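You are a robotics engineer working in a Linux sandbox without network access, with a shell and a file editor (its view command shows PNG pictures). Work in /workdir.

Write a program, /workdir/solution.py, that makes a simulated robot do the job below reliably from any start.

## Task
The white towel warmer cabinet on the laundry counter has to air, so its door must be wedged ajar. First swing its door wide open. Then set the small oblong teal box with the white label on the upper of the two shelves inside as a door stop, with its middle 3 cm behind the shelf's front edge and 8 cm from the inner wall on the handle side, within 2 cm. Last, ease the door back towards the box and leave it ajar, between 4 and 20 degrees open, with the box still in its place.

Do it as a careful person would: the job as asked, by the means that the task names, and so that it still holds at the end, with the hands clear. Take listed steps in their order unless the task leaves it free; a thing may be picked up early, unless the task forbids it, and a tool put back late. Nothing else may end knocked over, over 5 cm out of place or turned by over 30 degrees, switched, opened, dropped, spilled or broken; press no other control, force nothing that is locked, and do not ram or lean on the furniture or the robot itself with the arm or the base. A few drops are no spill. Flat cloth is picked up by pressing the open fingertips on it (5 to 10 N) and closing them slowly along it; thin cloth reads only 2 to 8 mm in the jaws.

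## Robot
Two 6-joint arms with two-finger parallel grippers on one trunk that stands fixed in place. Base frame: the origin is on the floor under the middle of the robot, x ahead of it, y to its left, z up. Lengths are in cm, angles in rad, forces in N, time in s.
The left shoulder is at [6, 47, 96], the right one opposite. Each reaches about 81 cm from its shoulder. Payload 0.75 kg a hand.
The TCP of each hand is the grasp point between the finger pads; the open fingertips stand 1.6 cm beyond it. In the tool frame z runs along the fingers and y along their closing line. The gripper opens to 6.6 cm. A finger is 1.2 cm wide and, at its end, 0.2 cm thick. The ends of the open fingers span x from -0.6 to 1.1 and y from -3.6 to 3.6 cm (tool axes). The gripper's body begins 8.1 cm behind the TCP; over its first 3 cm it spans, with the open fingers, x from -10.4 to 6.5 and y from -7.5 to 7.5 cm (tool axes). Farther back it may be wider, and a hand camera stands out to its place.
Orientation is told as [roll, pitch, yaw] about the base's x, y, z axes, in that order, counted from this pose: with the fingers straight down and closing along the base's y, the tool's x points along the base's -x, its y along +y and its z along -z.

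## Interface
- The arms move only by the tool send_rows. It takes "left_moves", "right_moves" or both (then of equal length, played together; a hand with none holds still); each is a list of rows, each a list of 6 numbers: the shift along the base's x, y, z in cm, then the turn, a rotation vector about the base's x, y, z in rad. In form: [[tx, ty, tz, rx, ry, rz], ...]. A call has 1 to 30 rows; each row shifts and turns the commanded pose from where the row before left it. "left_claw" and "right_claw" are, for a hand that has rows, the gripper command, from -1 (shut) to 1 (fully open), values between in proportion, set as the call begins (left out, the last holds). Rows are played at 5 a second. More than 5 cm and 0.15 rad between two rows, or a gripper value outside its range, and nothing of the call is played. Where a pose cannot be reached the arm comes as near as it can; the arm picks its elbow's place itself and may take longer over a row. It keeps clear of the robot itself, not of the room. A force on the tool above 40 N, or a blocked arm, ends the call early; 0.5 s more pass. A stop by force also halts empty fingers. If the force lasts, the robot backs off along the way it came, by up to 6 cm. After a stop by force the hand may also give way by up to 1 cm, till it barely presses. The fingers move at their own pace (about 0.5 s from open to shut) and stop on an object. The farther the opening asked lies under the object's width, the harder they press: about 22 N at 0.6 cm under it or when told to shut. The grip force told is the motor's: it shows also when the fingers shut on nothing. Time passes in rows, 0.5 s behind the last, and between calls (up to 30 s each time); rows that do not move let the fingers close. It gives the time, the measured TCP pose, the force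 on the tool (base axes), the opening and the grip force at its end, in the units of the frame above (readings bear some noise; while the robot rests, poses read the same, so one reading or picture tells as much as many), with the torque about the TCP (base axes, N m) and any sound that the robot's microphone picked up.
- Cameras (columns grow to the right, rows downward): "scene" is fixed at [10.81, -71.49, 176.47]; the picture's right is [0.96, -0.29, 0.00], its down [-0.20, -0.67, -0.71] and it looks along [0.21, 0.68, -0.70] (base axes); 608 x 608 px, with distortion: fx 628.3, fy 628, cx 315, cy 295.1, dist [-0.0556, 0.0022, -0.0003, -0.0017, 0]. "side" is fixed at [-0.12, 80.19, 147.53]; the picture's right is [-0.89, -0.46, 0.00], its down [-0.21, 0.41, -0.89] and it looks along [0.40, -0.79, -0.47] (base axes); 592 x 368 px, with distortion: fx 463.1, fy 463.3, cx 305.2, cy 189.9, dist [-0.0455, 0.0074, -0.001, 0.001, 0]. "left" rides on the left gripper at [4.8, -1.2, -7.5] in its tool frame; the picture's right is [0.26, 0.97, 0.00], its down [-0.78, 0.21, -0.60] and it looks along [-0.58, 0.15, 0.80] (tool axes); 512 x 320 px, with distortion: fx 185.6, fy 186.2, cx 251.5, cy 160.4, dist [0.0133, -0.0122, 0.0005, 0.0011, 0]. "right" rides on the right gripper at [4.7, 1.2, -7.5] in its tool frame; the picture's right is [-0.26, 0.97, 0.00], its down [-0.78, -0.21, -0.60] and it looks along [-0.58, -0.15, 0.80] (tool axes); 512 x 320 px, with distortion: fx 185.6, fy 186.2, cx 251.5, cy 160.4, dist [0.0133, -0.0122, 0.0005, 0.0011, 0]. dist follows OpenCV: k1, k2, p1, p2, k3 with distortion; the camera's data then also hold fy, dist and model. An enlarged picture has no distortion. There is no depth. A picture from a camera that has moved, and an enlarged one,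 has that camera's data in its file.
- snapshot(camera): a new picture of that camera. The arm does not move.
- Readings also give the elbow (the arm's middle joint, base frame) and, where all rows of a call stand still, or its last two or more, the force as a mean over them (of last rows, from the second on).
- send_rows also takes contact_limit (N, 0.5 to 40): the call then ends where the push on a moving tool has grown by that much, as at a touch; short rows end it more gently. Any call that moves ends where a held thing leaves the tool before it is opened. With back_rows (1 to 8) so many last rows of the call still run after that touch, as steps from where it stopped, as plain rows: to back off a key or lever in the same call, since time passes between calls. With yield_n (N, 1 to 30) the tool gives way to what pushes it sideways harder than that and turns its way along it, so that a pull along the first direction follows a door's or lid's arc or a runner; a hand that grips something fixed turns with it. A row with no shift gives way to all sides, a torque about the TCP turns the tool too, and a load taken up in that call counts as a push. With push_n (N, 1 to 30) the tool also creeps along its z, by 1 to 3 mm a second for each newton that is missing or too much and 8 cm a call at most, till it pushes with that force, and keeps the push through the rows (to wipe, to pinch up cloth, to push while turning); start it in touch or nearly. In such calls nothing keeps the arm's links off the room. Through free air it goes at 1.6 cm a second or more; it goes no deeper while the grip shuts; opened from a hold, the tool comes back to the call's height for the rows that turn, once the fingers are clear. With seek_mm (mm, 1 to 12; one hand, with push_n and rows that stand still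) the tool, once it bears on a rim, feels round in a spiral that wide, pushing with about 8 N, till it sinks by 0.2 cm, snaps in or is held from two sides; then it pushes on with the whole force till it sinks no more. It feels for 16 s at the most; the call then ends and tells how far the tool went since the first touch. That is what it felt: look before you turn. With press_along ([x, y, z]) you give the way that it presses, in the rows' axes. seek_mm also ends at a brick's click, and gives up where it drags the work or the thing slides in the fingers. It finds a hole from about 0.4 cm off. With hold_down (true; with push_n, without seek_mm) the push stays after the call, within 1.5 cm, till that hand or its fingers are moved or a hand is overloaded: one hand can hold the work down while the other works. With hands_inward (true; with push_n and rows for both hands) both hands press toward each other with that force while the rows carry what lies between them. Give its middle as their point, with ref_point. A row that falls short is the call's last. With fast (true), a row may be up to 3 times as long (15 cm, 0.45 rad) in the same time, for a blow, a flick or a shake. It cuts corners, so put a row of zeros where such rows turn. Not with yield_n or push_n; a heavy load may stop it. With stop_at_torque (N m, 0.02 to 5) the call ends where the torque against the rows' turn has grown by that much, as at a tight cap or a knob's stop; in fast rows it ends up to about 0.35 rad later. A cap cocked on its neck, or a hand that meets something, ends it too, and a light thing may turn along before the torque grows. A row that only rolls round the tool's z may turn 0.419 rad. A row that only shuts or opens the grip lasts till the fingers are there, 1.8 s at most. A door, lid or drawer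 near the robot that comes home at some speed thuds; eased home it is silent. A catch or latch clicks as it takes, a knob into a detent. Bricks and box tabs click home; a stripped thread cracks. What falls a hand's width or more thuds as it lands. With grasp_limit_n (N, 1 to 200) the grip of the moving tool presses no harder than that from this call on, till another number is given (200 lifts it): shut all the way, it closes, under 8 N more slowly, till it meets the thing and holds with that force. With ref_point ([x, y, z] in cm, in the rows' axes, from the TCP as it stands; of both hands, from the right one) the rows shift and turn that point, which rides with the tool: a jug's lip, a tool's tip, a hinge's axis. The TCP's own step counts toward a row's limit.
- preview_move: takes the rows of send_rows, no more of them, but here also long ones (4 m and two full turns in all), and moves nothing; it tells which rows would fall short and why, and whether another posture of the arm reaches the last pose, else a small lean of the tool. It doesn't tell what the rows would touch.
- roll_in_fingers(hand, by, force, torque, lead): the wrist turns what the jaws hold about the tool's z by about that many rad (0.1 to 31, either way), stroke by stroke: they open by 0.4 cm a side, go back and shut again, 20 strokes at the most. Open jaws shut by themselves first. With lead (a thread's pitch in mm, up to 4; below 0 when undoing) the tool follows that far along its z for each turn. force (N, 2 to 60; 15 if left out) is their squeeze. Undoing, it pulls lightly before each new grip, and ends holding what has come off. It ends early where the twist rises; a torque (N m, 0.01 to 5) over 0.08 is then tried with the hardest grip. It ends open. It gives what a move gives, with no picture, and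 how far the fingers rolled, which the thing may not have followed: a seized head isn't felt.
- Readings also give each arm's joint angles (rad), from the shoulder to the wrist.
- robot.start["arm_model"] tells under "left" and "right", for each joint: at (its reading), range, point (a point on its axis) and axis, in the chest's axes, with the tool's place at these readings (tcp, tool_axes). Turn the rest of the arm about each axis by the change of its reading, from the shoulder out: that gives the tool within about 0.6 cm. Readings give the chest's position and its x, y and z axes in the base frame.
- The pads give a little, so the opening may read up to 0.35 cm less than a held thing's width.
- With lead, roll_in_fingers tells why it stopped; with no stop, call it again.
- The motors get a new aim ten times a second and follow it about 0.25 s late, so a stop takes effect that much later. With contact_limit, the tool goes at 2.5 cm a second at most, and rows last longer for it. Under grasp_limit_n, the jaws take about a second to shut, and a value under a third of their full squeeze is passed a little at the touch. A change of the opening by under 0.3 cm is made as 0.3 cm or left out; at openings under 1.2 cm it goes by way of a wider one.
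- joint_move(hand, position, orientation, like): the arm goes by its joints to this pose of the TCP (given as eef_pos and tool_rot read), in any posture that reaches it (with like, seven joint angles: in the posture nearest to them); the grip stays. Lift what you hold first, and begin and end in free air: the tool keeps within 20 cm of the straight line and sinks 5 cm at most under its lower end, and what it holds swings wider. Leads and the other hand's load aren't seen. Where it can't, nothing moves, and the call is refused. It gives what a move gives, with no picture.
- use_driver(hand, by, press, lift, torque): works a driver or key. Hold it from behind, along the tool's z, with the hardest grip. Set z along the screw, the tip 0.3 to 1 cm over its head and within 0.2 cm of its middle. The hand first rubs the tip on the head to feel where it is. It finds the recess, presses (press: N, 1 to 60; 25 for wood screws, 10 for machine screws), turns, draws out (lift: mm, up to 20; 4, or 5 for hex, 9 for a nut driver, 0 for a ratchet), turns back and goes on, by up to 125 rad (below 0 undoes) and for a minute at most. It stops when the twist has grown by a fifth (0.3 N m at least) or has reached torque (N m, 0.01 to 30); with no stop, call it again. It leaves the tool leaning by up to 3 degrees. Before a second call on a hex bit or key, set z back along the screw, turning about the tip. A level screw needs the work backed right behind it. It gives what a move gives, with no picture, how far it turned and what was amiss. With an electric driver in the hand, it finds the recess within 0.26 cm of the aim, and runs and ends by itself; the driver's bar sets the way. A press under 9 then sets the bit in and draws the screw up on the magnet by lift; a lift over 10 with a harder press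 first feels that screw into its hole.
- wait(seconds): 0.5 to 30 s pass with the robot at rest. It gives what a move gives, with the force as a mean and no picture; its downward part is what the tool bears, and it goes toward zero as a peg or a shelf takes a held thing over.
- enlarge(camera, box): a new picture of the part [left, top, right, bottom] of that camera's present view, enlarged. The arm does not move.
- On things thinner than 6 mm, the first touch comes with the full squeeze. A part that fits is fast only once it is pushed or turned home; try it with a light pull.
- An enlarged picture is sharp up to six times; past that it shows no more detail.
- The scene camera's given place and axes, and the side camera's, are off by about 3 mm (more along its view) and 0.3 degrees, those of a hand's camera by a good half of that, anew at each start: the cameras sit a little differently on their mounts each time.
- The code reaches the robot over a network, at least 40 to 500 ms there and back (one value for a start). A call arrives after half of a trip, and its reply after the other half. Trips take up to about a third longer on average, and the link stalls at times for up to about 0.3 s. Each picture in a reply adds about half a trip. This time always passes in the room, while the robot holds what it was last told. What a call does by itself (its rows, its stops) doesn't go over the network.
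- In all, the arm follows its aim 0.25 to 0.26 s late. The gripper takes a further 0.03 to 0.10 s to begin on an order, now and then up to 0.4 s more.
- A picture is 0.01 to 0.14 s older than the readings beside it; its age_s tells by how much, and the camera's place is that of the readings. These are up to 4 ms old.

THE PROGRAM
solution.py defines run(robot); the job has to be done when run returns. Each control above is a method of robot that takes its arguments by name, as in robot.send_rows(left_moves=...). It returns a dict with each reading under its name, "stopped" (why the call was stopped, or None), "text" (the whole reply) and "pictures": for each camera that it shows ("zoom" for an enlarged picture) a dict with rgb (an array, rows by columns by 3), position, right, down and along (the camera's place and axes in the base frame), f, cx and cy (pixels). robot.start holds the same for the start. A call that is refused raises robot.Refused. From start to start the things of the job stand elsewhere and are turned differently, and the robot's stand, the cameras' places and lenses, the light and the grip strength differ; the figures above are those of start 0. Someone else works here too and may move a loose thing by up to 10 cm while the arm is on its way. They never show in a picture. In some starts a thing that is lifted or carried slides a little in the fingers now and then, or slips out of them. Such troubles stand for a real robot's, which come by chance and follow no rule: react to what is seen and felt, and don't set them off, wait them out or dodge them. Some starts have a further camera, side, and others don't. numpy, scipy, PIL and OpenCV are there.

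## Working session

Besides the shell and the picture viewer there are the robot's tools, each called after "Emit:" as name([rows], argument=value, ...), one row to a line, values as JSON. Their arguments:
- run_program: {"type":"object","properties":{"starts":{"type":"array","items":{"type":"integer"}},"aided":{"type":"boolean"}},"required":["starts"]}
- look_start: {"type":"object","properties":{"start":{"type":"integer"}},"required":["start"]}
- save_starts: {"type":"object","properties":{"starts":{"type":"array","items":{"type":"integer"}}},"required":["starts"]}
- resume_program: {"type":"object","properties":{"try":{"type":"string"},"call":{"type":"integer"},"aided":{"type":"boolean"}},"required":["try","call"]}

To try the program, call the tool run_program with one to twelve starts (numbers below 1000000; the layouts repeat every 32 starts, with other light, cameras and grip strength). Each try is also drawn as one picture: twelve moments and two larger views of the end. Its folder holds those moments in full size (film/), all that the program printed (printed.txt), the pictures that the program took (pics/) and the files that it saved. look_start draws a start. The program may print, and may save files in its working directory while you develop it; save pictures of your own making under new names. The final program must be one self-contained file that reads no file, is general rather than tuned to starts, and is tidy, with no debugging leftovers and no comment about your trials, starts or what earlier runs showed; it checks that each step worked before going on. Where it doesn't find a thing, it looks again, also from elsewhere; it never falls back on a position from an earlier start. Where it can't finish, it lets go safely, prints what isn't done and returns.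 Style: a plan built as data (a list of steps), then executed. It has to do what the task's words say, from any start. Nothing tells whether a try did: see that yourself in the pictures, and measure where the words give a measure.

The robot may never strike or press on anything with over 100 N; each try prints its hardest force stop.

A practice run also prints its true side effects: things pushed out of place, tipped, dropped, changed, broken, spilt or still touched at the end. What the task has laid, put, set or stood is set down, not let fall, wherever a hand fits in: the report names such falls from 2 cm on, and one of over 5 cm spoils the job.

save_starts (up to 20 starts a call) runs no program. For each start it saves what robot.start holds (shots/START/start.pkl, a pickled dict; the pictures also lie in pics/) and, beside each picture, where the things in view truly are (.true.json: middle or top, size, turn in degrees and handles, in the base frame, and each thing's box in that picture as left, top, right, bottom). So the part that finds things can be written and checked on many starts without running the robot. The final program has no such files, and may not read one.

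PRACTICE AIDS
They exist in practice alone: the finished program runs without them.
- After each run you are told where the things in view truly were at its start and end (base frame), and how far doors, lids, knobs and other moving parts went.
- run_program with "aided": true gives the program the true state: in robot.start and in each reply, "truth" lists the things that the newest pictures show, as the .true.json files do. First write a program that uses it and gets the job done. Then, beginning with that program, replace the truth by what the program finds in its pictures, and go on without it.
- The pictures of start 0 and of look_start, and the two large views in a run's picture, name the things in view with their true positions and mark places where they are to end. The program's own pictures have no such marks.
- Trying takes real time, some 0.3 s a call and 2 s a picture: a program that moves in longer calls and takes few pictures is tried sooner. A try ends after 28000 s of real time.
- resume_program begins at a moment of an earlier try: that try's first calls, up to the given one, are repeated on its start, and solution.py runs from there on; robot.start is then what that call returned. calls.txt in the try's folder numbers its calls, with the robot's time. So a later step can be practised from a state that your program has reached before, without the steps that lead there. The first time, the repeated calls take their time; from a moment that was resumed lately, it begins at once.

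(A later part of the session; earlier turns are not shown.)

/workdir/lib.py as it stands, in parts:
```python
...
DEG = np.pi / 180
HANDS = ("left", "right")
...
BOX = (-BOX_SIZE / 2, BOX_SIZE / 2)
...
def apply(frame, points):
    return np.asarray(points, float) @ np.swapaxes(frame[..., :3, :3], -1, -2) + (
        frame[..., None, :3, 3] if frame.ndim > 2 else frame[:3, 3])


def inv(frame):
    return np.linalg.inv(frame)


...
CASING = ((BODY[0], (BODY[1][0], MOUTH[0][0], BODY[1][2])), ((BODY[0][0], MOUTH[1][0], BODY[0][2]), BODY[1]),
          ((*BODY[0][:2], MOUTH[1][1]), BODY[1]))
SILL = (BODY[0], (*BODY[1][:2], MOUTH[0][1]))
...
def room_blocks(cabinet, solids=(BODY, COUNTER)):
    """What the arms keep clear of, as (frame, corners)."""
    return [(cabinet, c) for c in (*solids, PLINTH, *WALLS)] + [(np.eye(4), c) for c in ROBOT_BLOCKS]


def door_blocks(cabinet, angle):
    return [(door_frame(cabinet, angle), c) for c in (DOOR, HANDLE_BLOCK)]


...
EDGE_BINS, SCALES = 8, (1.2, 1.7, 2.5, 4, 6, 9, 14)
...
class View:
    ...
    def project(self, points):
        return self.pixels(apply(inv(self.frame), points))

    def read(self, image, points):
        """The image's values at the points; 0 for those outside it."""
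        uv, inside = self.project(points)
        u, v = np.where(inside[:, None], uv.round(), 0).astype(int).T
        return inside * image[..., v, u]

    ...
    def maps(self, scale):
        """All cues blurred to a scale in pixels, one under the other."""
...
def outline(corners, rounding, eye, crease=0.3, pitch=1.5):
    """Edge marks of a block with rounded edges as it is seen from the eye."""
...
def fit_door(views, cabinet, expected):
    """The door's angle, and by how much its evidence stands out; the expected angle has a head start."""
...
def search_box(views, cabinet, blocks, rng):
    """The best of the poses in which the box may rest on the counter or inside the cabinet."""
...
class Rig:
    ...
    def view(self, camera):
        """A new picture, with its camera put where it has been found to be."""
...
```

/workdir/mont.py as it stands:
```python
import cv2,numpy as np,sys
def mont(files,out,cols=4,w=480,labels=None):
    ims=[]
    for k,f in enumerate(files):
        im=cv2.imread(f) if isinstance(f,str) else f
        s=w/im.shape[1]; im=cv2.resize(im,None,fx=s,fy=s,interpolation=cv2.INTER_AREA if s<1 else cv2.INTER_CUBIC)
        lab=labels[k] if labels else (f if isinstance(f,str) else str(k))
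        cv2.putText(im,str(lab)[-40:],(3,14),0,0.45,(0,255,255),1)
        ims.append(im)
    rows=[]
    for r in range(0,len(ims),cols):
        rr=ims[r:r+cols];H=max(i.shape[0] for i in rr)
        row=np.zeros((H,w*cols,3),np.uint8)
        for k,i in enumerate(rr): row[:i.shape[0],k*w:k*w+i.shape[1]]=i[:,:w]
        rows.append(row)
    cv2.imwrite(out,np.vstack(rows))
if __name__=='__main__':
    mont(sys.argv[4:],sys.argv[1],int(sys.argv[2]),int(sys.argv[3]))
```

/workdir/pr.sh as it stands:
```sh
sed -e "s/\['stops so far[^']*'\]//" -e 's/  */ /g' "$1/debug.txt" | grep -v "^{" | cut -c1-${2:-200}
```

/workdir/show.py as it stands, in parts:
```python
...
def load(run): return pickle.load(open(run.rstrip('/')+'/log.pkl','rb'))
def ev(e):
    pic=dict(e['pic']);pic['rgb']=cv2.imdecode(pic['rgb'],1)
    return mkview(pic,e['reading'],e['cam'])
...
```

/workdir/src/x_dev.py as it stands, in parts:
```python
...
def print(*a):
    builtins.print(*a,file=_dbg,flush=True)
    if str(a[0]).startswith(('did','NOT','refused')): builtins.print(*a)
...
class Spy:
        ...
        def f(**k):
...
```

```bash
cd /workdir && cat show.py && python show.py runs/019_start19 36 38 40 49 && cp v/show.png v/s1.png && python show.py runs/017_start7 38 40 42 44
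```

```text
"""show.py run n1 n2 ... : overlays of logged fits"""
import sys,pickle
from vis import *
def load(run): return pickle.load(open(run.rstrip('/')+'/log.pkl','rb'))
def ev(e):
    pic=dict(e['pic']);pic['rgb']=cv2.imdecode(pic['rgb'],1)
    return mkview(pic,e['reading'],e['cam'])
if __name__=='__main__':
    L=load(sys.argv[1]);ns=[int(a) for a in sys.argv[2:] if a.isdigit()];raw='raw' in sys.argv
    ims=[];labs=[]
    for e in L:
        if e['n'] in ns:
            v,g=ev(e);sc=2 if e['cam'] in HANDS else 1.6
            im=draw(v,[],sc,not raw)
            if not raw:
                for kind,vf,fr,a,m in e['fits']:
                    v.frame=vf
                    for f,mk in (cabitems(v,fr,a) if kind=='cab' else boxitems(v,fr)):
                        uv,ok=v.project(apply(f,mk[:,:3]))
                        for p,c in zip(uv[ok],mk[ok,6]):
                            if c in(-1,10): cv2.circle(im,tuple((((p+.5)*sc-.5)*16).astype(int)),16,COL[int(c)] if kind=='cab' else (0,255,255),-1,cv2.LINE_AA,4)
            ims.append(im);labs.append('#%d %s '%(e['n'],e['cam'])+' '.join('%s%.0f'%(f[0][0],f[4]) for f in e['fits']))
    c=1 if len(ims)==1 else 2 if len(ims)<=6 else 3
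    mont(ims,'v/show.png',c,{1:1024,2:900,3:640}[c],labs)
```

View /workdir/v/s1.png

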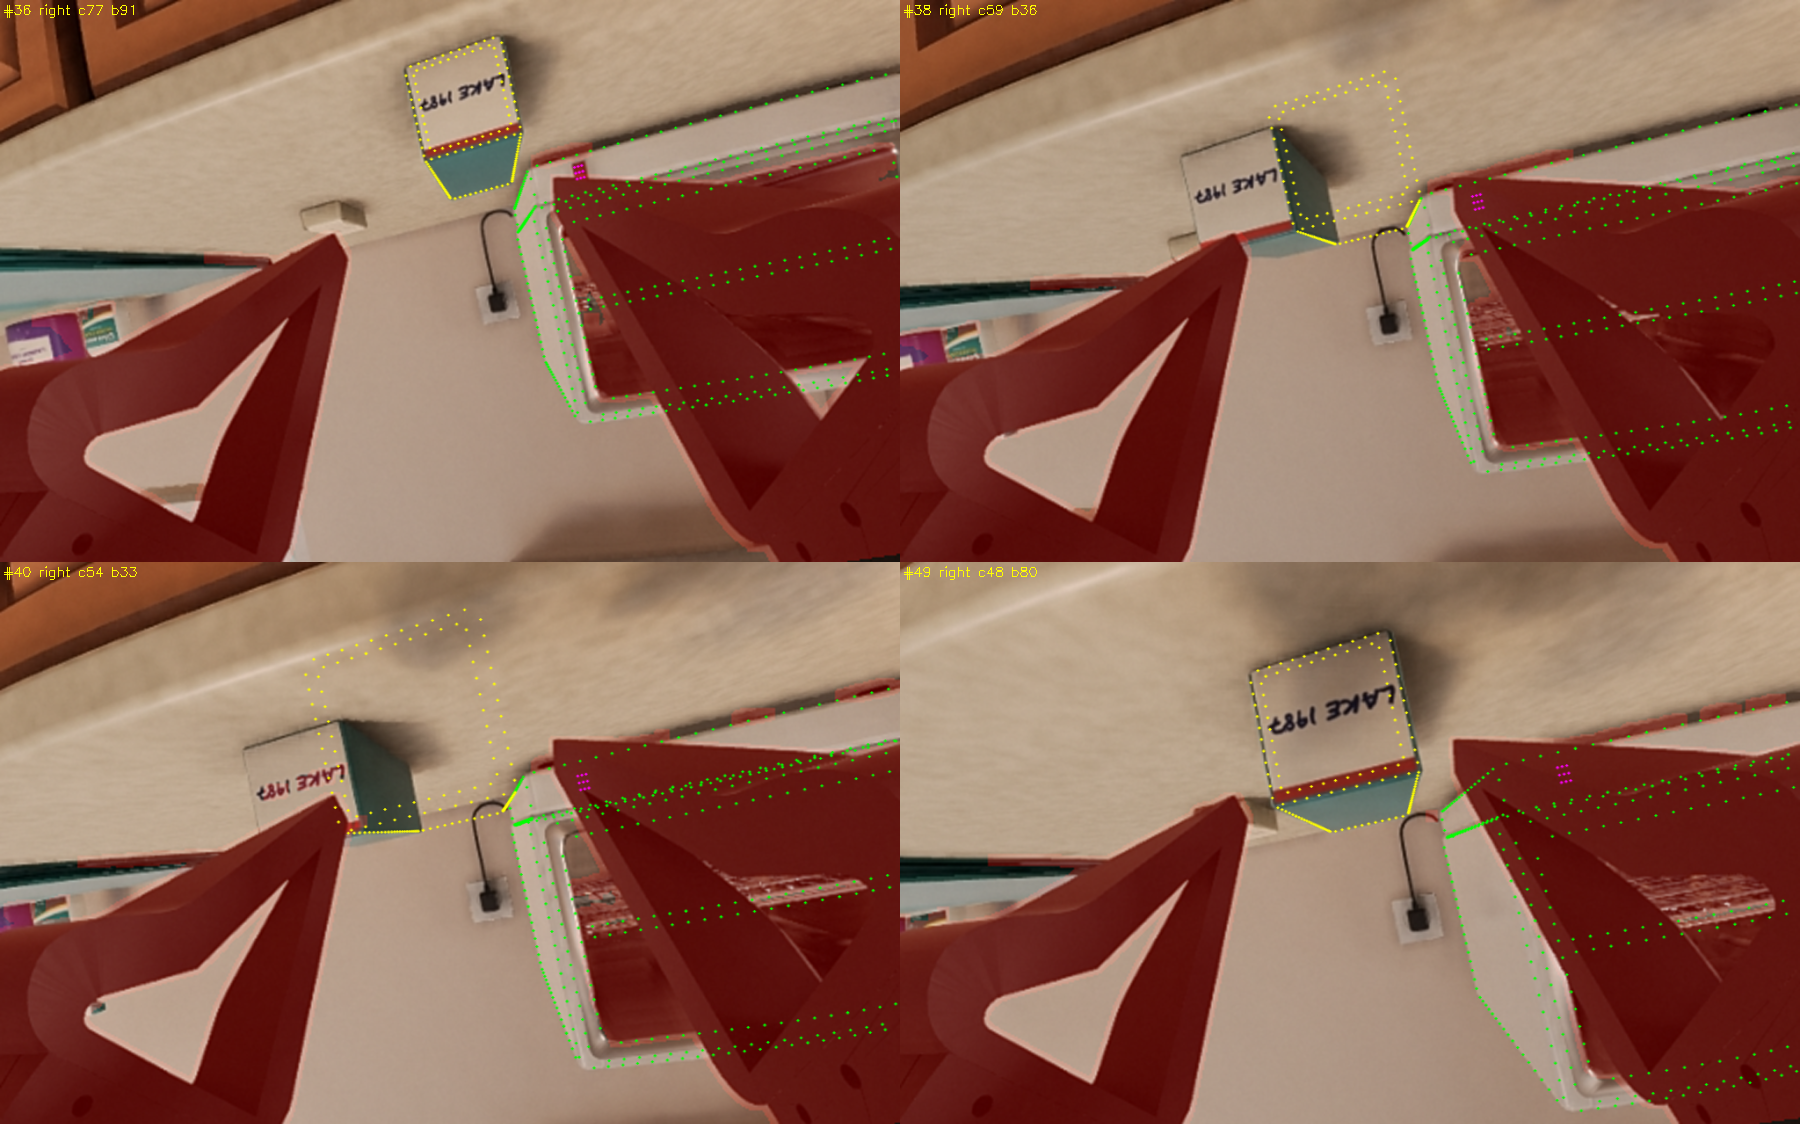

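View /workdir/v/show.png

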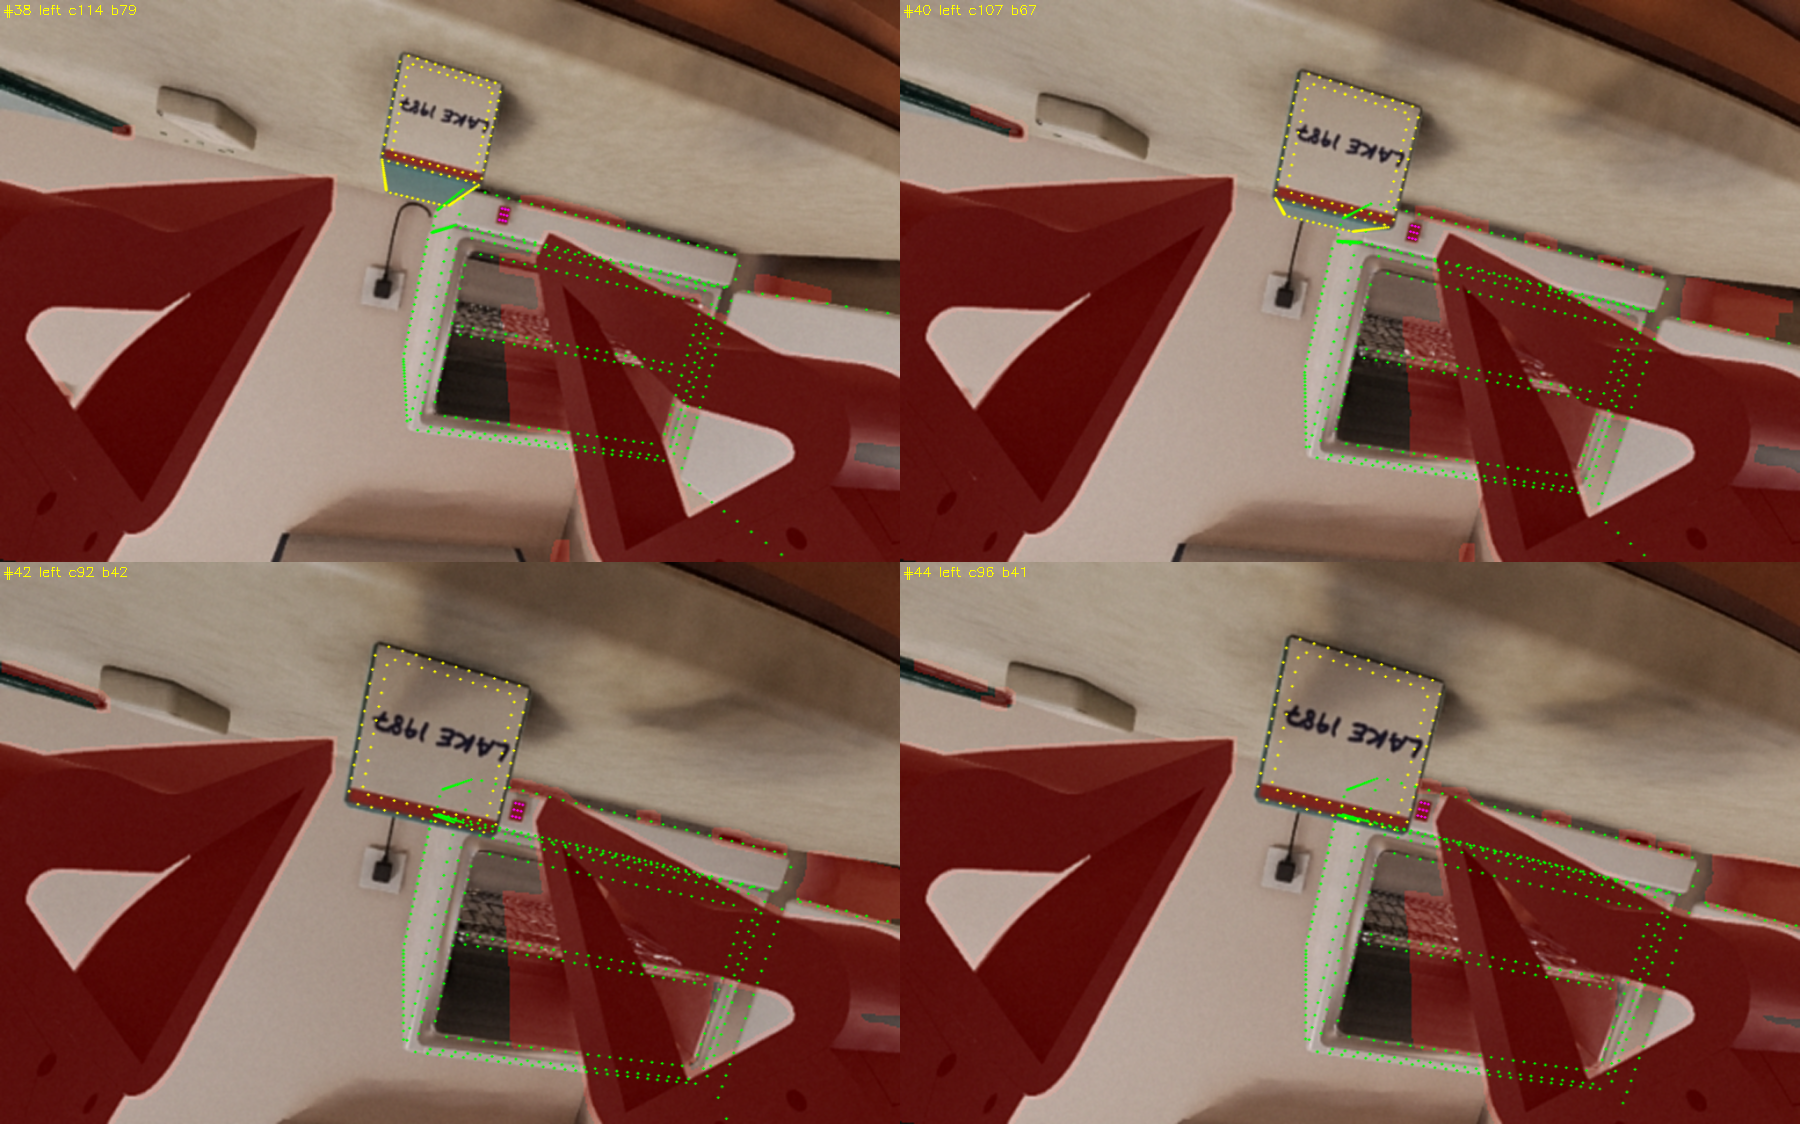

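```bash
cd /workdir && cat vis.py | head -40; cat > t13.py <<'EOF'
import glob
from show import *
def share(view,box,mode):
    eye=apply(inv(box),view.frame[:3,3])
    marks=outline(BOX,0.15,eye,0,0.45)
    pts=apply(box,marks[:,:3])
    length=np.linalg.norm(view.project(apply(box,marks[:,:3]+marks[:,3:6]))[0]-view.project(pts)[0],axis=1)*view.read(view.hidden==0,pts)
    if mode==0:
        e=view.read(view.maps(1.7).reshape(-1,*view.hidden.shape)[:EDGE_BINS].max(0),pts)
        return (length@(e>0.25))/max(length.sum(),1), length.sum()
    marks[:,7]=length
    return 0,0
rows=[]
for d in sorted(glob.glob('runs/01[6789]_*')):
    for e in load(d):
        if e['cam'] not in HANDS: continue
        cab=[f for f in e['fits'] if f[0]=='cab']
        for kind,vf,fr,a,m in e['fits']:
            if kind=='box' and cab:
                v,g=ev(e);v.frame=vf
                t=e['truth']['slide box']['centre']
                rows.append((share(v,fr,0)[0],share(v,fr,0)[1],m,np.linalg.norm(fr[:3,3]-t),d[5:],e['n']))
for r in sorted(rows)[:45]: print('%.2f len %.0f merit %.0f err %.1f %s #%d'%r)
print(len(rows))
EOF
python t13.py
```

```text
from lib import *
import dev,pickle
from mont import mont
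COL={-1:(0,255,0),0:(0,255,0),8:(255,128,0),9:(0,255,255),10:(255,0,255),11:(255,255,255),12:(255,0,0),13:(0,0,255)}
def yaw_of(f): return np.arctan2(f[1,0],f[0,0])
class FakeRobot:
    def __init__(s,start): s.start=start
def mkview(pic,reading,cam,arm_model=None):
    st=dict(reading);st['pictures']={}
    if 'arm_model' not in st: st['arm_model']=S0['arm_model']
    g=Rig(FakeRobot(st));v=View(pic)
    if cam in HANDS: v.hide_fingers(g.tool(cam),g.opening(cam))
    for h in HANDS:
        if h!=cam:
            m,r=g.arms[h].balls(g.joints(h),g.opening(h));v.hide_balls(m[0],r)
    return v,g
S0=dev.load(0)[0]
def draw(v,items,sc=1,hid=True):
    im=v.picture['rgb'][:,:,::-1].copy()
    if hid: im[v.hidden>0,2]+=((255-im[v.hidden>0,2])*.3).astype(np.uint8)
    im=cv2.resize(im,None,fx=sc,fy=sc,interpolation=cv2.INTER_CUBIC)
    for fr,mk in items:
        uv,ok=v.project(apply(fr,mk[:,:3]))
        for p,c in zip(uv[ok],mk[ok,6]): cv2.circle(im,tuple((((p+.5)*sc-.5)*16).astype(int)),16,COL[int(c)],-1,cv2.LINE_AA,4)
    return im
def cabitems(v,cab,a):
    eye=apply(inv(cab),v.frame[:3,3]);return [(cab,body_marks(eye,a)),(door_frame(cab,a),door_marks(eye,a))]
def boxitems(v,b): return [(b,box_marks(apply(inv(b),v.frame[:3,3])))]
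def boxerr(b,t):
    return np.r_[b[:3,3]-t['centre'],wrap(2*(yaw_of(b)-(t['yaw']+90)*DEG))/2/DEG,np.arcsin(b[2,0])/DEG]
0.33 len 368 merit 33 err 8.5 019_start19 #40
0.36 len 295 merit 20 err 8.9 018_start12 #40
0.50 len 287 merit 34 err 6.0 018_start16 #39
0.51 len 258 merit 29 err 6.2 016_start29 #37
0.55 len 302 merit 31 err 5.4 019_start25 #38
0.61 len 297 merit 36 err 6.7 019_start19 #38
0.91 len 241 merit 54 err 0.8 016_start1 #72
0.94 len 310 merit 62 err 0.6 019_start21 #41
0.94 len 332 merit 62 err 0.5 019_start23 #40
0.94 len 335 merit 63 err 0.5 019_start20 #41
0.95 len 233 merit 87 err 0.6 017_start5 #52
0.95 len 158 merit 63 err 0.4 019_start28 #59
0.95 len 332 merit 63 err 1.2 018_start4 #42
0.95 len 334 merit 62 err 0.5 018_start11 #41
0.95 len 252 merit 100 err 0.8 019_start25 #43
0.95 len 337 merit 41 err 0.3 017_start7 #44
0.95 len 157 merit 68 err 0.3 019_start19 #67
0.96 len 331 merit 61 err 1.4 017_start4 #39
0.96 len 354 merit 42 err 0.4 016_start8 #39
0.96 len 160 merit 64 err 0.3 019_start24 #62
0.96 len 235 merit 81 err 0.6 017_start5 #35
0.96 len 232 merit 81 err 1.1 018_start13 #54
0.96 len 243 merit 88 err 1.8 016_start29 #42
0.96 len 301 merit 60 err 1.0 018_start13 #58
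0.96 len 247 merit 90 err 0.8 018_start15 #38
0.96 len 245 merit 91 err 0.7 019_start27 #36
0.96 len 248 merit 92 err 0.7 019_start23 #36
0.96 len 249 merit 92 err 0.5 019_start28 #36
0.96 len 252 merit 93 err 1.0 017_start6 #34
0.96 len 248 merit 91 err 0.8 019_start18 #36
0.96 len 308 merit 58 err 0.9 018_start15 #42
0.96 len 247 merit 93 err 0.7 019_start21 #37
0.96 len 258 merit 94 err 1.4 017_start4 #35
0.96 len 258 merit 93 err 0.4 017_start10 #35
0.96 len 253 merit 93 err 0.9 018_start17 #38
0.96 len 254 merit 100 err 0.6 019_start19 #45
0.97 len 287 merit 81 err 0.5 017_start5 #54
0.97 len 283 merit 80 err 0.6 019_start21 #39
0.97 len 158 merit 68 err 1.5 018_start13 #79
0.97 len 159 merit 64 err 1.0 018_start11 #60
0.97 len 159 merit 63 err 0.9 017_start2 #59
0.97 len 159 merit 67 err 0.4 017_start5 #78
0.97 len 316 merit 65 err 0.5 017_start3 #39
0.97 len 155 merit 62 err 0.7 017_start3 #60
0.97 len 157 merit 64 err 0.2 019_start25 #67
156
```

```bash
cd /workdir && for d in runs/019_start23 runs/018_start12 runs/018_start17; do echo == $d; sh pr.sh $d 170 | sed -n '/done: pick up/,/done: check/p'; done; echo; sh pr.sh runs/019_start22 170 | sed -n '1,30p'; sh pr.sh runs/017_start5 170 | tail -22
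```

```text
== runs/019_start23
done: pick up the box
 #47 t93 r 14 [ 50.9 -11.7 106. ] F [-13 -17 -7] w 5.52 33.0 [ 0.9 0.4 1.4 -0.9 1. 1.3] 
 held #48 [-3.39 -0. -0.26] dip 35.7 -> [ 53.77 -10.91 106.25] yaw -0.0 pitch -0.9 merit 51 ([53.6, -11.3, 106.2], -89.0, 1)
 #49 t98 r 13 [ 63.7 -11.1 105.2] F [-27 -23 -9] w 5.52 32.4 [ 0.7 0.8 0.6 -0.7 1.1 0.9] 
 held #50 [-3.36 -0. -0.25] dip 35.8 -> [ 66.74 -10.26 105.52] yaw 0.0 pitch 0.1 merit 52 ([66.6, -10.8, 105.6], -89.0, 0)
 #51 t100 r 1 [ 64.1 -11.6 105. ] F [13 14 6] w 5.52 32.8 [ 0.7 0.8 0.6 -0.7 1. 0.9] 
 #52 t101 r 2 [ 64.1 -11.7 103.2] F [26 22 7] w 5.52 33.2 [ 0.7 0.8 0.7 -0.7 1. 0.9] 
 held #53 [-3.32 0. -0.22] dip 35.7 -> [ 67.06 -10.87 103.58] yaw -0.0 pitch 0.4 merit 53 ([66.9, -11.3, 103.6], -89.0, 1)
 #54 t103 r 1 [ 63.9 -11.7 103.2] F [10 7 -2] w 5.52 32.9 [ 0.7 0.8 0.7 -0.7 1. 0.9] 
 #55 t104 r 1 [ 63.8 -11.7 103.4] F [ -5 -6 -10] w 5.52 33.5 [ 0.7 0.8 0.7 -0.7 1. 0.9] 
 #56 t105 r 1 [ 63.9 -11.6 104.2] F [29 27 5] w 5.52 33.3 [ 0.7 0.8 0.7 -0.7 1. 0.9] 
 #57 t106 r 2 [ 63.9 -11.8 103.1] F [28 26 5] w 5.52 33.3 [ 0.7 0.8 0.8 -0.7 1. 1. ] 
 #58 t108 r 6 [ 64. -11.9 103.3] F [19 17 1] w 6.61 0.1 [ 0.7 0.8 0.8 -0.7 1. 1. ] 
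 #59 t111 r 12 [ 57. -11.6 109.3] F [21 20 6] w 6.61 0.1 [ 0.8 0.5 1. -0.8 1. 1.1] 
done: set the box on the upper shelf
 #60 t114 r 6 [ 44. -11.7 110.5] F [12 18 4] w 6.61 0.1 [ 1. 0.2 1.4 -0.9 1.1 1.3] 
 look #61 [ 0.11 0.06 -0.08] [-0.7 -0.4 0.1] merit 97
 box #61 [ 66.59 -11.45 103.28] yaw -0.5 pitch 1.5 merit 64 ([66.7, -11.5, 103.5], -90.0, 0)
done: check the box's place
== runs/018_start12
done: pick up the box
 #56 t115 r 15 [ 51.1 -12. 105.4] F [-12 -17 -8] w 5.52 33.2 [ 0.9 0.4 1.3 -0.8 1. 1.2] 
 held #57 [-3.58 -0. -0.19] dip 39.2 -> [ 54.08 -10.69 106.41] yaw -0.3 pitch -0.7 merit 51 ([54.0, -11.1, 106.3], -89.0, 1)
 #58 t117 r 1 [ 50.7 -11.9 104.9] F [6 6 3] w 5.52 32.3 [ 0.9 0.4 1.3 -0.8 1. 1.2] 
 #59 t121 r 13 [ 63.2 -12. 104.3] F [-26 -22 -10] w 5.52 33.5 [ 0.7 0.8 0.6 -0.6 1.1 0.8] 
 held #60 [-3.56 -0. -0.25] dip 39.5 -> [ 66.37 -10.71 105.51] yaw 0.4 pitch 0.0 merit 49 ([66.3, -11.2, 105.3], -88.0, 1)
 #61 t123 r 1 [ 63.8 -11.9 104.6] F [-26 -22 -11] w 5.52 32.7 [ 0.7 0.8 0.5 -0.6 1.2 0.8] 
 #62 t124 r 2 [ 63.8 -11.9 102.6] F [15 14 6] w 5.52 33.2 [ 0.7 0.8 0.6 -0.6 1.1 0.8] 
 held #63 [-3.53 -0. -0.11] dip 39.3 -> [ 66.91 -10.66 103.49] yaw 0.0 pitch 0.9 merit 46 ([67.0, -11.2, 103.5], -89.0, 0)
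 #64 t126 r 1 [ 63.9 -11.9 102.6] F [25 23 7] w 5.52 33.2 [ 0.7 0.8 0.6 -0.6 1.1 0.8] 
 #65 t128 r 1 [ 63.9 -12. 102.6] F [27 21 4] w 5.52 32.8 [ 0.7 0.8 0.6 -0.6 1.1 0.8] 
 #66 t128 r 1 [ 63.8 -12.2 103.6] F [29 25 6] w 5.52 32.2 [ 0.7 0.8 0.6 -0.6 1.1 0.8] 
 #67 t130 r 2 [ 63.6 -12.2 102.6] F [29 24 6] w 5.52 33.1 [ 0.7 0.8 0.7 -0.6 1.1 0.8] 
 #68 t132 r 6 [ 63.6 -12.2 102.5] F [ 0 -1 0] w 6.6 0.1 [ 0.7 0.8 0.7 -0.6 1.1 0.8] 
 #69 t135 r 12 [ 57. -11.8 109. ] F [21 20 6] w 6.6 0.1 [ 0.8 0.5 0.9 -0.7 1.1 0.9] 
done: set the box on the upper shelf
 #70 t137 r 6 [ 44.2 -12.1 109.8] F [12 15 3] w 6.6 0.1 [ 1. 0.2 1.4 -0.8 1.1 1.2] 
 look #71 [ 0.02 0.22 -0.19] [-0.7 -0.4 -0.1] merit 100
 box #71 [ 66.78 -11.33 103.4 ] yaw 0.1 pitch 1.3 merit 65 ([66.7, -11.4, 103.5], -89.0, 0)
done: check the box's place
== runs/018_start17
done: pick up the box
 #49 t94 r 14 [ 54.9 -15.5 107.5] F [-14 -15 -6] w 5.52 32.7 [ 0.8 0.3 1.4 -0.9 0.8 1.2] 
 held #50 [-3.6 -0. 0.56] dip 35.5 -> [ 59.18 -16.25 106.8 ] yaw -0.5 pitch -1.5 merit 55 ([58.7, -16.3, 106.8], -91.0, 1)
 #51 t96 r 1 [ 54.6 -15.2 106.8] F [-14 -15 -7] w 5.52 32.9 [ 0.8 0.3 1.4 -0.9 0.8 1.2] 
 #52 t99 r 14 [ 67.6 -14.9 106.4] F [-29 -20 -10] w 5.52 33.0 [ 0.6 0.8 0.6 -0.6 1. 0.8] 
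 held #53 [-3.57 0. 0.57] dip 35.7 -> [ 71.76 -15.5 105.44] yaw 0.2 pitch 0.1 merit 51 ([71.4, -15.5, 105.4], -90.0, 1)
 #54 t101 r 1 [ 68.1 -15.6 106.8] F [-30 -21 -11] w 5.52 33.5 [ 0.6 0.8 0.6 -0.6 1. 0.7] 
 #55 t103 r 2 [ 68.3 -15.5 104.4] F [27 20 9] w 5.52 33.1 [ 0.6 0.8 0.6 -0.6 0.9 0.8] 
 held #56 [-3.49 0. 0.67] dip 35.6 -> [ 72.37 -16.19 103.4 ] yaw -0.9 pitch 0.2 merit 47 ([72.0, -16.1, 103.6], -91.0, 1)
 #57 t105 r 2 [ 68.2 -15.4 104.5] F [ 5 5 -3] w 5.52 33.1 [ 0.6 0.8 0.6 -0.6 0.9 0.8] 
 #58 t106 r 2 [ 68.2 -15.4 105.5] F [-6 -4 -7] w 5.52 33.4 [ 0.6 0.8 0.6 -0.6 0.9 0.8] 
 #59 t107 r 2 [ 68.1 -15.6 104.4] F [29 22 7] w 5.52 33.5 [ 0.6 0.8 0.7 -0.6 0.9 0.8] 
 #60 t109 r 6 [ 68. -15.5 104.3] F [23 17 5] w 6.6 0.1 [ 0.6 0.8 0.7 -0.6 0.9 0.8] 
 #61 t112 r 12 [ 61.2 -15.3 109.7] F [23 17 6] w 6.6 0.0 [ 0.7 0.5 1. -0.7 0.9 0.9] 
done: set the box on the upper shelf
 #62 t114 r 6 [ 48.3 -15.3 110.8] F [14 15 4] w 6.6 0.0 [ 0.9 0.2 1.5 -0.8 1. 1.2] 
 look #63 [ 0.04 -0.11 -0.09] [-0.5 -0.3 0.1] merit 96
 box #63 [ 72.02 -16.16 103.37] yaw -0.6 pitch 1.0 merit 64 ([71.8, -16.2, 103.5], -90.0, 0)
done: check the box's place

 cabinet [59.78 44.65] -0.24 merit 328 lead 142 [59.9, 44.8, 98.0]
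done: find the cabinet
 #3 t6 l 10 [ 42.8 6.6 113.2] F [-10 17 -8] w 6.59 0.1 [ 1.1 0.4 1. -0.7 1.4 1. ] 
 look #4 [-1.19 -0.85 -0.17] [ 1.4 -1.4 -2.5] merit 127
 #5 t8 l 5 [ 48.5 7.5 109.8] F [-13 17 -8] w 6.59 0.0 [ 1. 0.5 0.9 -0.6 1.3 1.1] 
 look #6 [-0.32 0.28 0.25] [-0.3 -0.4 -0.5] merit 87
 #7 t10 l 4 [ 52. 7.4 105.9] F [-15 16 -5] w 6.59 0.0 [ 0.9 0.6 0.9 -0.6 1.2 1. ] 
 look #8 [-0.38 0.09 -0.06] [-0.3 -1.4 -0.2] merit 69
 #9 t12 l 3 [ 54.7 7.5 103.5] F [-16 18 -6] w 6.59 0.1 [ 0.8 0.7 0.9 -0.6 1.2 1. ] 
 #10 t13 l 4 [ 57.1 7.5 101.1] F [-19 18 -5] w 6.59 0.1 [ 0.8 0.7 0.8 -0.6 1.1 1. ] 
 #11 t15 l 6 [ 57.1 7. 101.1] F [-16 16 0] w 0.78 30.1 [ 0.8 0.8 0.8 -0.6 1.1 1. ] 
 #12 t18 l 11 [ 52.2 7.9 101. ] F [ 13 -18 7] w 0.74 29.6 [ 0.9 0.5 1.2 -0.6 0.9 1. ] 
 #13 t21 l 15 [ 36.3 15.6 100.9] F [ 8 -13 1] w 0.74 30.2 [ 0.9 -0.1 2.1 -0.5 0.5 0.7] 
 #14 t25 l 15 [ 24.8 29.3 100.9] F [ 12 -10 -13] w 0.74 29.7 [ 0.4 -0.7 2.5 0.6 0.8 -0.9] 
 #15 t27 l 6 [ 24.8 29.3 101.9] F [ 4 2 -4] w 6.59 0.1 [ 0.4 -0.8 2.5 0.7 0.8 -0.9] 
 #16 t29 l 6 [ 22.6 33.4 107. ] F [ 2 -4 -6] w 6.59 0.1 [ 0.1 -0.9 2.4 0.7 1.2 -1. ] 
 door #18 62.0 lead 89 expected 61.0 true 61.9
done: pull the door open by its handle
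 plan push 3.5 left [ 39. 111.5 0.6] [ 50. 90. -90.] 96
 #19 t33 l 6 [ 22.6 33.5 107.2] F [ 3 2 -3] w 0.0 22.2 [ 0.1 -0.9 2.4 0.7 1.2 -1. ] 
 #20 t37 l 15 [ 27.2 26.3 122.2] F [ -6 5 -12] w 0.0 22.5 [ 0.5 -0.5 1.6 0.4 1.5 0.9] 
 #21 t40 l 15 [ 31.3 18.8 112.1] F [-8 9 -7] w 0.0 22.4 [0.8 0.1 1.2 0. 1.8 2.5] 
 #22 t44 l 15 [ 24.2 29.3 111.8] F [ 8 -9 8] w 0.0 21.7 [ 0.8 -0.3 1.7 0. 1.8 2.3] 
 #23 t48 l 15 [ 21.1 42.3 112.2] F [ 8 -4 7] w 0.0 21.9 [ 0.3 -0.6 1.9 0. 1.9 1.8] 
 door #25 93.0 lead 87 expected 92.5 true 93.1
 #26 t50 l 4 [ 20.8 44.2 112. ] F [ 7 -4 6] w 0.0 22.1 [ 0.1 -0.7 1.9 0. 1.9 1.7] 
 #27 t52 l 5 [ 20.7 39.7 111.9] F [-7 4 -8] w 0.0 22.4 [ 0.4 -0.6 1.9 0. 1.8 1.9] 
 door #29 96.5 lead 80 expected 96.0 true 96.3
done: swing the door wide open
 #30 t55 l 6 [ 20.7 39.6 111.9] F [1 0 0] w 6.59 0.0 [ 0.4 -0.6 1.9 0. 1.8 1.9] 
 #77 t151 l 6 [ 44.4 13.5 110.5] F [ 11 -14 4] w 6.61 0.1 [ 1. 0.2 1.5 -0.9 1.1 1.2] 
 look #78 [ 0.5 -0.1 -0.04] [0.3 0.1 0.1] merit 119
 box #78 [ 66.79 14.02 103.36] yaw -1.5 pitch 1.9 merit 67 ([67.1, 13.8, 103.5], -91.0, 0)
done: check the box's place
 door #80 96.5 lead 111 expected 96.5 true 97.3
 plan push 2.3 left [ 39. 111.5 0.6] [ 0. 55. 0.] 11
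 #81 t159 l 6 [ 44.2 13.6 110.4] F [ 7 -10 2] w 0.0 19.9 [ 1. 0.2 1.5 -0.9 1.1 1.2] 
 #82 t167 l 30 [ 22.4 54.7 123.8] F [ -4 -6 -12] w 0.0 20.0 [-0.4 -0.9 1.8 0. 1.4 -0.1] 
 #83 t173 l 27 [ 21.8 55.8 113.2] F [-2 1 6] w 0.0 20.0 [-1.1 -0.5 1.9 0.6 1.9 -1.8] 
 #84 t180 l 30 [ 23.9 30.4 110.7] F [-6 7 -9] w 0.0 20.0 [ 0.6 -0.7 2.1 0.2 1.2 -0.3] 
 #85 t187 l 30 [ 41.3 10.4 110.3] F [-12 13 -9] w 0.0 20.3 [ 0.9 0.2 1.3 -0.3 1.1 0.4] 
 #86 t190 l 10 [ 49.6 6.9 110.1] F [-20 20 -14] w 0.0 20.1 [ 0.8 0.5 0.8 -0.3 1.3 0.5] 
 door #88 13.0 lead 90 expected 14.0 true 13.5
 #89 t193 l 4 [ 50.9 6.7 110.9] F [-22 23 -16] w 0.0 20.4 [ 0.8 0.6 0.6 -0.3 1.4 0.5] 
 #90 t195 l 4 [ 47.3 7.9 109.8] F [ 18 -20 10] w 0.0 20.1 [ 0.9 0.4 1. -0.3 1.2 0.5] 
 door #92 11.5 lead 89 expected 11.0 true 11.6
done: ease the door back until it is ajar
 #93 t200 l 16 [ 31.3 21.9 144. ] F [ -3 0 -16] w 0.0 20.3 [ 0.8 -0.2 0.9 0. 1.3 -0. ] 
 #94 t203 l 6 [ 31.4 21.7 143.9] F [ 3 -4 17] w 6.55 0.1 [ 0.8 -0.2 0.9 0. 1.2 -0. ] 
 door #96 11.0 lead 115 expected 11.5 true 11.6
done: clear the hands
END {'left': (array([ 0.1, -0.8, 1. , -1.1, -1. , -0.7]), array([-0. , 0.6, 0.3])), 'right': (array([0., 0., 0., 0., 0., 0.]), array([0., 0., 0.]))} cpu 36
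```

```bash
cd /workdir && cat > t14.py <<'EOF'
import glob,re,sys
from show import *
rng=np.random.default_rng(0)
for d in sorted(glob.glob('runs/01[6789]_*')):
    L=load(d);t=open(d+'/debug.txt').read()
    exp={int(n):(float(e),float(tr)) for n,e,tr in re.findall(r'door #(\d+) [-\d.]+ lead -?\d+ expected ([-\d.]+) true (\S+)',t)}
    out=[];sb=[]
    for e in L:
        if e['cam']!='scene': continue
        for kind,vf,fr,a,m in e['fits']:
            v,g=ev(e);v.frame=vf
            if kind=='cab':
                ex,tr=exp[e['n']+1]
                ang,lead=fit_door([v],fr,ex*DEG);cab=fr;angle=ang
                out.append('%.0f:%+.0f/%.0f'%(tr,ang/DEG-tr,lead))
            else:
                b,mm=search_box([v],cab,room_blocks(cab,(*CASING,SILL))+door_blocks(cab,angle)[:1],rng)
                sb.append('%.0f(%.1f)'%(mm,np.linalg.norm(b[:3,3]-e['truth']['slide box']['centre']) if b is not None else -1))
    print(d[5:],' '.join(out),'BOX',' '.join(sb),flush=True)
EOF
timeout 570 python t14.py
```

```text
016_start1 56:-1/66 93:-1/41 97:-1/34 97:-1/31 97:-1/49 97:-1/33 40:-0/58 40:-0/61 13:-0/88 11:+0/81 11:+0/82 BOX 160(1.0) 157(1.0)
016_start26 45:+0/51 92:+0/57 96:+0/48 96:+0/53 96:+0/54 96:+0/54 46:+0/73 46:+0/73 14:+0/35 11:+0/34 11:+0/32 BOX 122(0.9) 20(1.2)
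016_start29 61:+2/50 93:+2/39 95:+1/39 95:+1/58 95:+1/53 95:+1/58 13:+1/36 10:+1/34 10:+1/25 BOX 63(0.7) 98(0.7)
016_start8 61:-0/25 94:-1/46 97:-1/31 97:-1/31 97:-1/31 14:-0/48 11:+0/56 11:+0/77 BOX 114(0.6)
017_start10 51:-0/68 93:-1/32 97:-0/36 97:-0/27 97:-0/27 34:-0/74 34:-1/76 14:-1/81 12:-0/84 12:-0/91 BOX 146(0.3)
017_start2 51:-1/90 93:-0/53 97:-1/46 97:-1/56 97:-1/56 40:-0/66 40:-0/68 14:-0/59 11:-1/73 11:-1/35 BOX 58(0.9)
017_start3 46:-0/87 93:+0/51 96:+1/47 96:+1/61 96:+1/60 28:+0/25 28:+1/28 14:+0/68 11:+0/76 11:-0/12 BOX 91(0.9)
017_start4 50:-0/59 93:-1/52 97:-1/52 97:-1/56 97:-1/58 32:-0/16 32:-1/20 12:-0/75 11:-0/79 11:-0/80 11:-0/78 BOX 138(1.2)
017_start5 61:-1/62 93:-1/46 97:-1/34 97:-1/30 97:-0/39 97:-1/31 14:-1/56 12:-1/47 12:-1/62 BOX 18(4.1) 12(38.6)
017_start6 51:-0/67 94:-0/34 97:-1/39 97:-0/30 97:-0/30 41:-0/67 41:-0/66 14:-0/79 11:-0/78 11:-0/88 BOX 146(0.7)
017_start7 62:+0/79 93:-1/15 97:-1/18 97:-0/22 97:-0/21 14:-0/36 11:-0/33 11:-0/28 BOX 80(0.1)
017_start9 60:-1/59 94:-1/51 97:-1/38 97:-1/31 97:-1/34 14:-0/33 11:-1/33 11:-1/82 BOX 117(0.9)
018_start11 46:-0/66 93:-0/48 96:-0/47 96:-0/44 96:-0/45 37:-0/54 43:-0/23 14:-0/72 11:+0/68 11:+0/75 BOX 151(0.6)
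018_start12 51:+0/68 94:-0/67 96:-0/68 96:-0/72 96:-0/77 96:-0/72 26:+0/36 26:+0/66 14:-0/42 11:-0/52 11:-0/76 BOX 19(4.5) 142(0.3)
018_start13 46:-0/77 94:-0/35 96:+0/33 96:+0/33 96:+0/48 96:+0/31 29:-0/75 29:-0/81 14:-0/78 11:-0/69 11:-0/70 BOX 150(1.6) 148(1.6)
018_start14 51:-0/70 94:-0/36 96:+0/38 96:+0/33 96:+0/32 28:-1/81 28:-1/87 14:-1/67 11:+0/71 11:+0/77 BOX 150(0.5)
018_start15 46:-0/73 94:+0/42 96:+0/44 96:+0/47 96:+0/46 27:-0/68 27:-0/71 14:-0/68 11:-0/69 11:-0/74 BOX 157(1.0)
018_start16 51:-0/56 93:-1/48 97:-2/42 97:-1/51 97:-2/49 97:-2/49 40:+0/77 40:-0/75 14:+0/43 10:-0/41 10:+1/63 BOX 104(0.5) 13(13.6)
018_start17 55:-1/68 93:-0/50 96:-0/44 96:-0/39 96:-0/39 39:-0/45 39:-0/50 14:-0/86 11:-0/75 11:-0/79 BOX 153(0.3)
018_start4 50:-1/57 92:-1/51 97:-1/52 97:-1/58 97:-1/59 32:+1/16 32:+1/15 12:+0/44 11:-0/52 11:-0/52 BOX 139(1.3)
019_start18 51:-0/71 93:-0/48 96:-0/40 96:-0/38 96:-0/38 40:-1/15 40:-1/16 14:-0/72 12:-0/76 12:-0/52 BOX 130(0.3)
019_start19 51:+0/69 94:-0/50 96:+0/48 96:+0/45 96:+0/55 96:+0/46 27:-0/59 27:-0/64 14:-0/64 11:+0/66 11:+0/71 BOX 146(0.2) 150(0.1)
019_start20 45:+0/77 93:-0/60 96:+0/66 96:+0/70 96:+0/70 28:+0/46 27:+0/58 14:+0/31 11:-0/43 11:-0/82 BOX 12(11.6)
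019_start21 55:-1/58 93:-0/43 96:-0/43 96:-0/35 96:-0/34 54:-1/43 54:-1/45 14:-0/78 11:+0/82 11:+0/83 BOX 159(0.5)
019_start22 62:-0/63 93:-0/47 96:-0/48 96:-0/41 96:-0/41 14:-0/72 11:-0/70 11:-0/75 BOX 63(0.4)
019_start23 50:-0/74 93:-0/44 96:-1/45 96:-1/47 96:-1/48 47:-0/38 47:-0/57 14:-0/42 11:-0/75 11:-0/84 BOX 11(14.0)
019_start24 51:-0/70 93:-1/44 96:-1/42 96:-1/39 96:-1/39 48:-1/10 48:-1/10 14:-0/72 11:-0/79 11:-0/50 BOX 134(0.6)
019_start25 50:-0/69 93:-1/48 96:-1/42 96:-1/37 96:-1/53 96:-1/37 40:-1/11 40:-1/11 14:-1/70 11:-1/79 11:-1/52 BOX 127(0.7) 121(0.8)
019_start27 51:-0/76 94:+0/54 96:-0/65 96:-0/64 96:-0/64 40:+0/44 40:+0/63 14:+0/45 11:-0/74 11:-0/83 BOX 24(4.0)
019_start28 51:-0/52 94:-0/56 97:-1/55 97:-1/58 97:-1/57 28:-1/23 28:-0/20 14:+0/51 11:-0/51 11:-0/51 BOX 117(0.2)
019_start30 50:+0/80 93:-0/60 96:+0/58 96:+0/68 96:+0/68 27:-1/26 27:-1/29 14:-0/74 11:-0/86 11:-0/75 BOX 123(0.1)
019_start31 61:-0/54 94:-1/46 97:-1/45 97:-1/32 97:-1/36 14:+0/53 11:-0/80 11:-0/90 BOX 131(0.8)
```

```bash
cd /workdir && sh pr.sh runs/018_start11 170 | sed -n '/done: check/,$p'; ls runs/018_start11/pics | tail -30
```

```text
done: check the box's place
 door #62 96.0 lead 86 expected 96.0 true 96.1
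 plan push 3.5 left [ 39. 111.5 0. ] [25. 15. 0.] 31
 #63 t144 r 15 [ 40.6 -23.5 144.3] F [2 6 5] w 6.59 0.1 [ 0.9 -0.2 1.1 -0.8 0.9 1.2] 
 #64 t147 l 6 [ 28.6 55.2 115.9] F [2 1 3] w 0.0 25.6 [-0.3 -0.3 1.6 0. 1.9 -0.3] 
 #65 t159 l 17 [ 15.1 60.4 110.4] F [ 3 4 -9] w 0.0 25.8 [ 0.3 -1. 2.4 -0.9 1.8 0.1] 
 #66 t163 l 16 [ 11.6 40.2 110.1] F [-4 4 6] w 0.0 25.7 [ 0.5 -1. 2.1 0.2 1.9 0.1] 
 #67 t167 l 16 [ 21.6 30.2 111.9] F [0 4 6] w 0.0 26.0 [ 1.8 -1. 2.6 -1.3 1.3 1.5] 
 #68 t172 l 18 [ 20.4 14.2 110.8] F [-3 12 -4] w 0.0 25.5 [ 1.6 -0.5 2.4 -1.5 0.8 1.7] 
 #69 t176 l 18 [ 25.4 -1. 110.7] F [-4 14 -4] w 0.0 26.3 [ 1.4 0. 1.9 -1.6 0.7 1.8] 
 #70 t181 l 18 [ 35.9 -13.1 110.3] F [-6 22 -4] w 0.0 25.5 [ 1.3 0.5 1.1 -1.3 0.6 1.4] 
 door #72 37.5 lead 116 expected 33.6 true 37.1
 #73 t185 l 5 [ 32.7 -10.3 109.5] F [ 3 -26 0] w 0.0 25.8 [ 1.3 0.4 1.4 -1.4 0.6 1.5] 
 door #75 43.0 lead 92 expected 37.5 true 42.8
 plan push 3.5 right [ 39. 111.5 0. ] [-50. 15. 0.] 11
 #76 t192 l 10 [ 26.9 0.8 131.5] F [ 2 1 -8] w 0.0 26.4 [ 1.4 -0.1 1.5 -1.4 0.7 1.6] 
 #77 t195 l 9 [ 20.5 11.2 152. ] F [ 3 6 -13] w 0.0 25.7 [ 1.6 -0.2 1. -1.3 0.8 1.4] 
 #78 t198 r 6 [ 40.3 -24. 145. ] F [1 1 2] w 0.0 23.3 [ 0.8 -0.2 1.1 -0.8 0.8 1.2] 
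 #79 t202 r 17 [ 29.6 -6.2 111.5] F [2 1 5] w 0.0 22.8 [ 1.4 0.1 1.7 -1.3 1.3 1.8] 
 #80 t206 r 14 [ 38.7 -14. 109.6] F [-3 -6 -5] w 0.0 22.9 [ 1.2 0.1 1.7 -1.3 1.3 1.8] 
 #81 t210 r 13 [ 48.9 -19.3 110.2] F [-10 -10 -3] w 0.0 22.7 [ 0.9 0.3 1.6 -1.3 1.3 1.7] 
 door #83 14.5 lead 133 expected 14.4 true 14.5
 #84 t214 r 5 [ 51.3 -19.8 110.8] F [-11 -12 -3] w 0.0 23.3 [ 0.9 0.3 1.5 -1.3 1.2 1.7] 
 #85 t216 r 5 [ 47.3 -17.8 109.6] F [10 14 0] w 0.0 23.0 [ 1. 0.3 1.6 -1.3 1.2 1.7] 
 door #87 11.0 lead 122 expected 11.0 true 11.0
done: ease the door back until it is ajar
 #88 t220 r 6 [ 38.3 -15.4 120.5] F [ 2 0 -7] w 0.0 23.6 [ 1.2 0. 1.6 -1.3 1.3 1.5] 
 door #90 11.0 lead 137 expected 11.0 true 11.0
done: clear the hands
END {'left': (array([0., 0., 0., 0., 0., 0.]), array([0., 0., 0.])), 'right': (array([ 1.1, -0.4, 0.7, -2.7, -1.6, -0.5]), array([-0.7, -0.3, 0. ]))} cpu 41
067_right.json
067_right.png
071_right.json
071_right.png
077_right.json
077_right.png
078_scene.json
078_scene.png
079_side.json
079_side.png
092_scene.json
092_scene.png
093_side.json
093_side.png
095_scene.json
095_scene.png
096_side.json
096_side.png
105_scene.json
105_scene.png
106_side.json
106_side.png
109_scene.json
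109_scene.png
110_side.json
110_side.png
112_scene.json
112_scene.png
113_side.json
113_side.png
```

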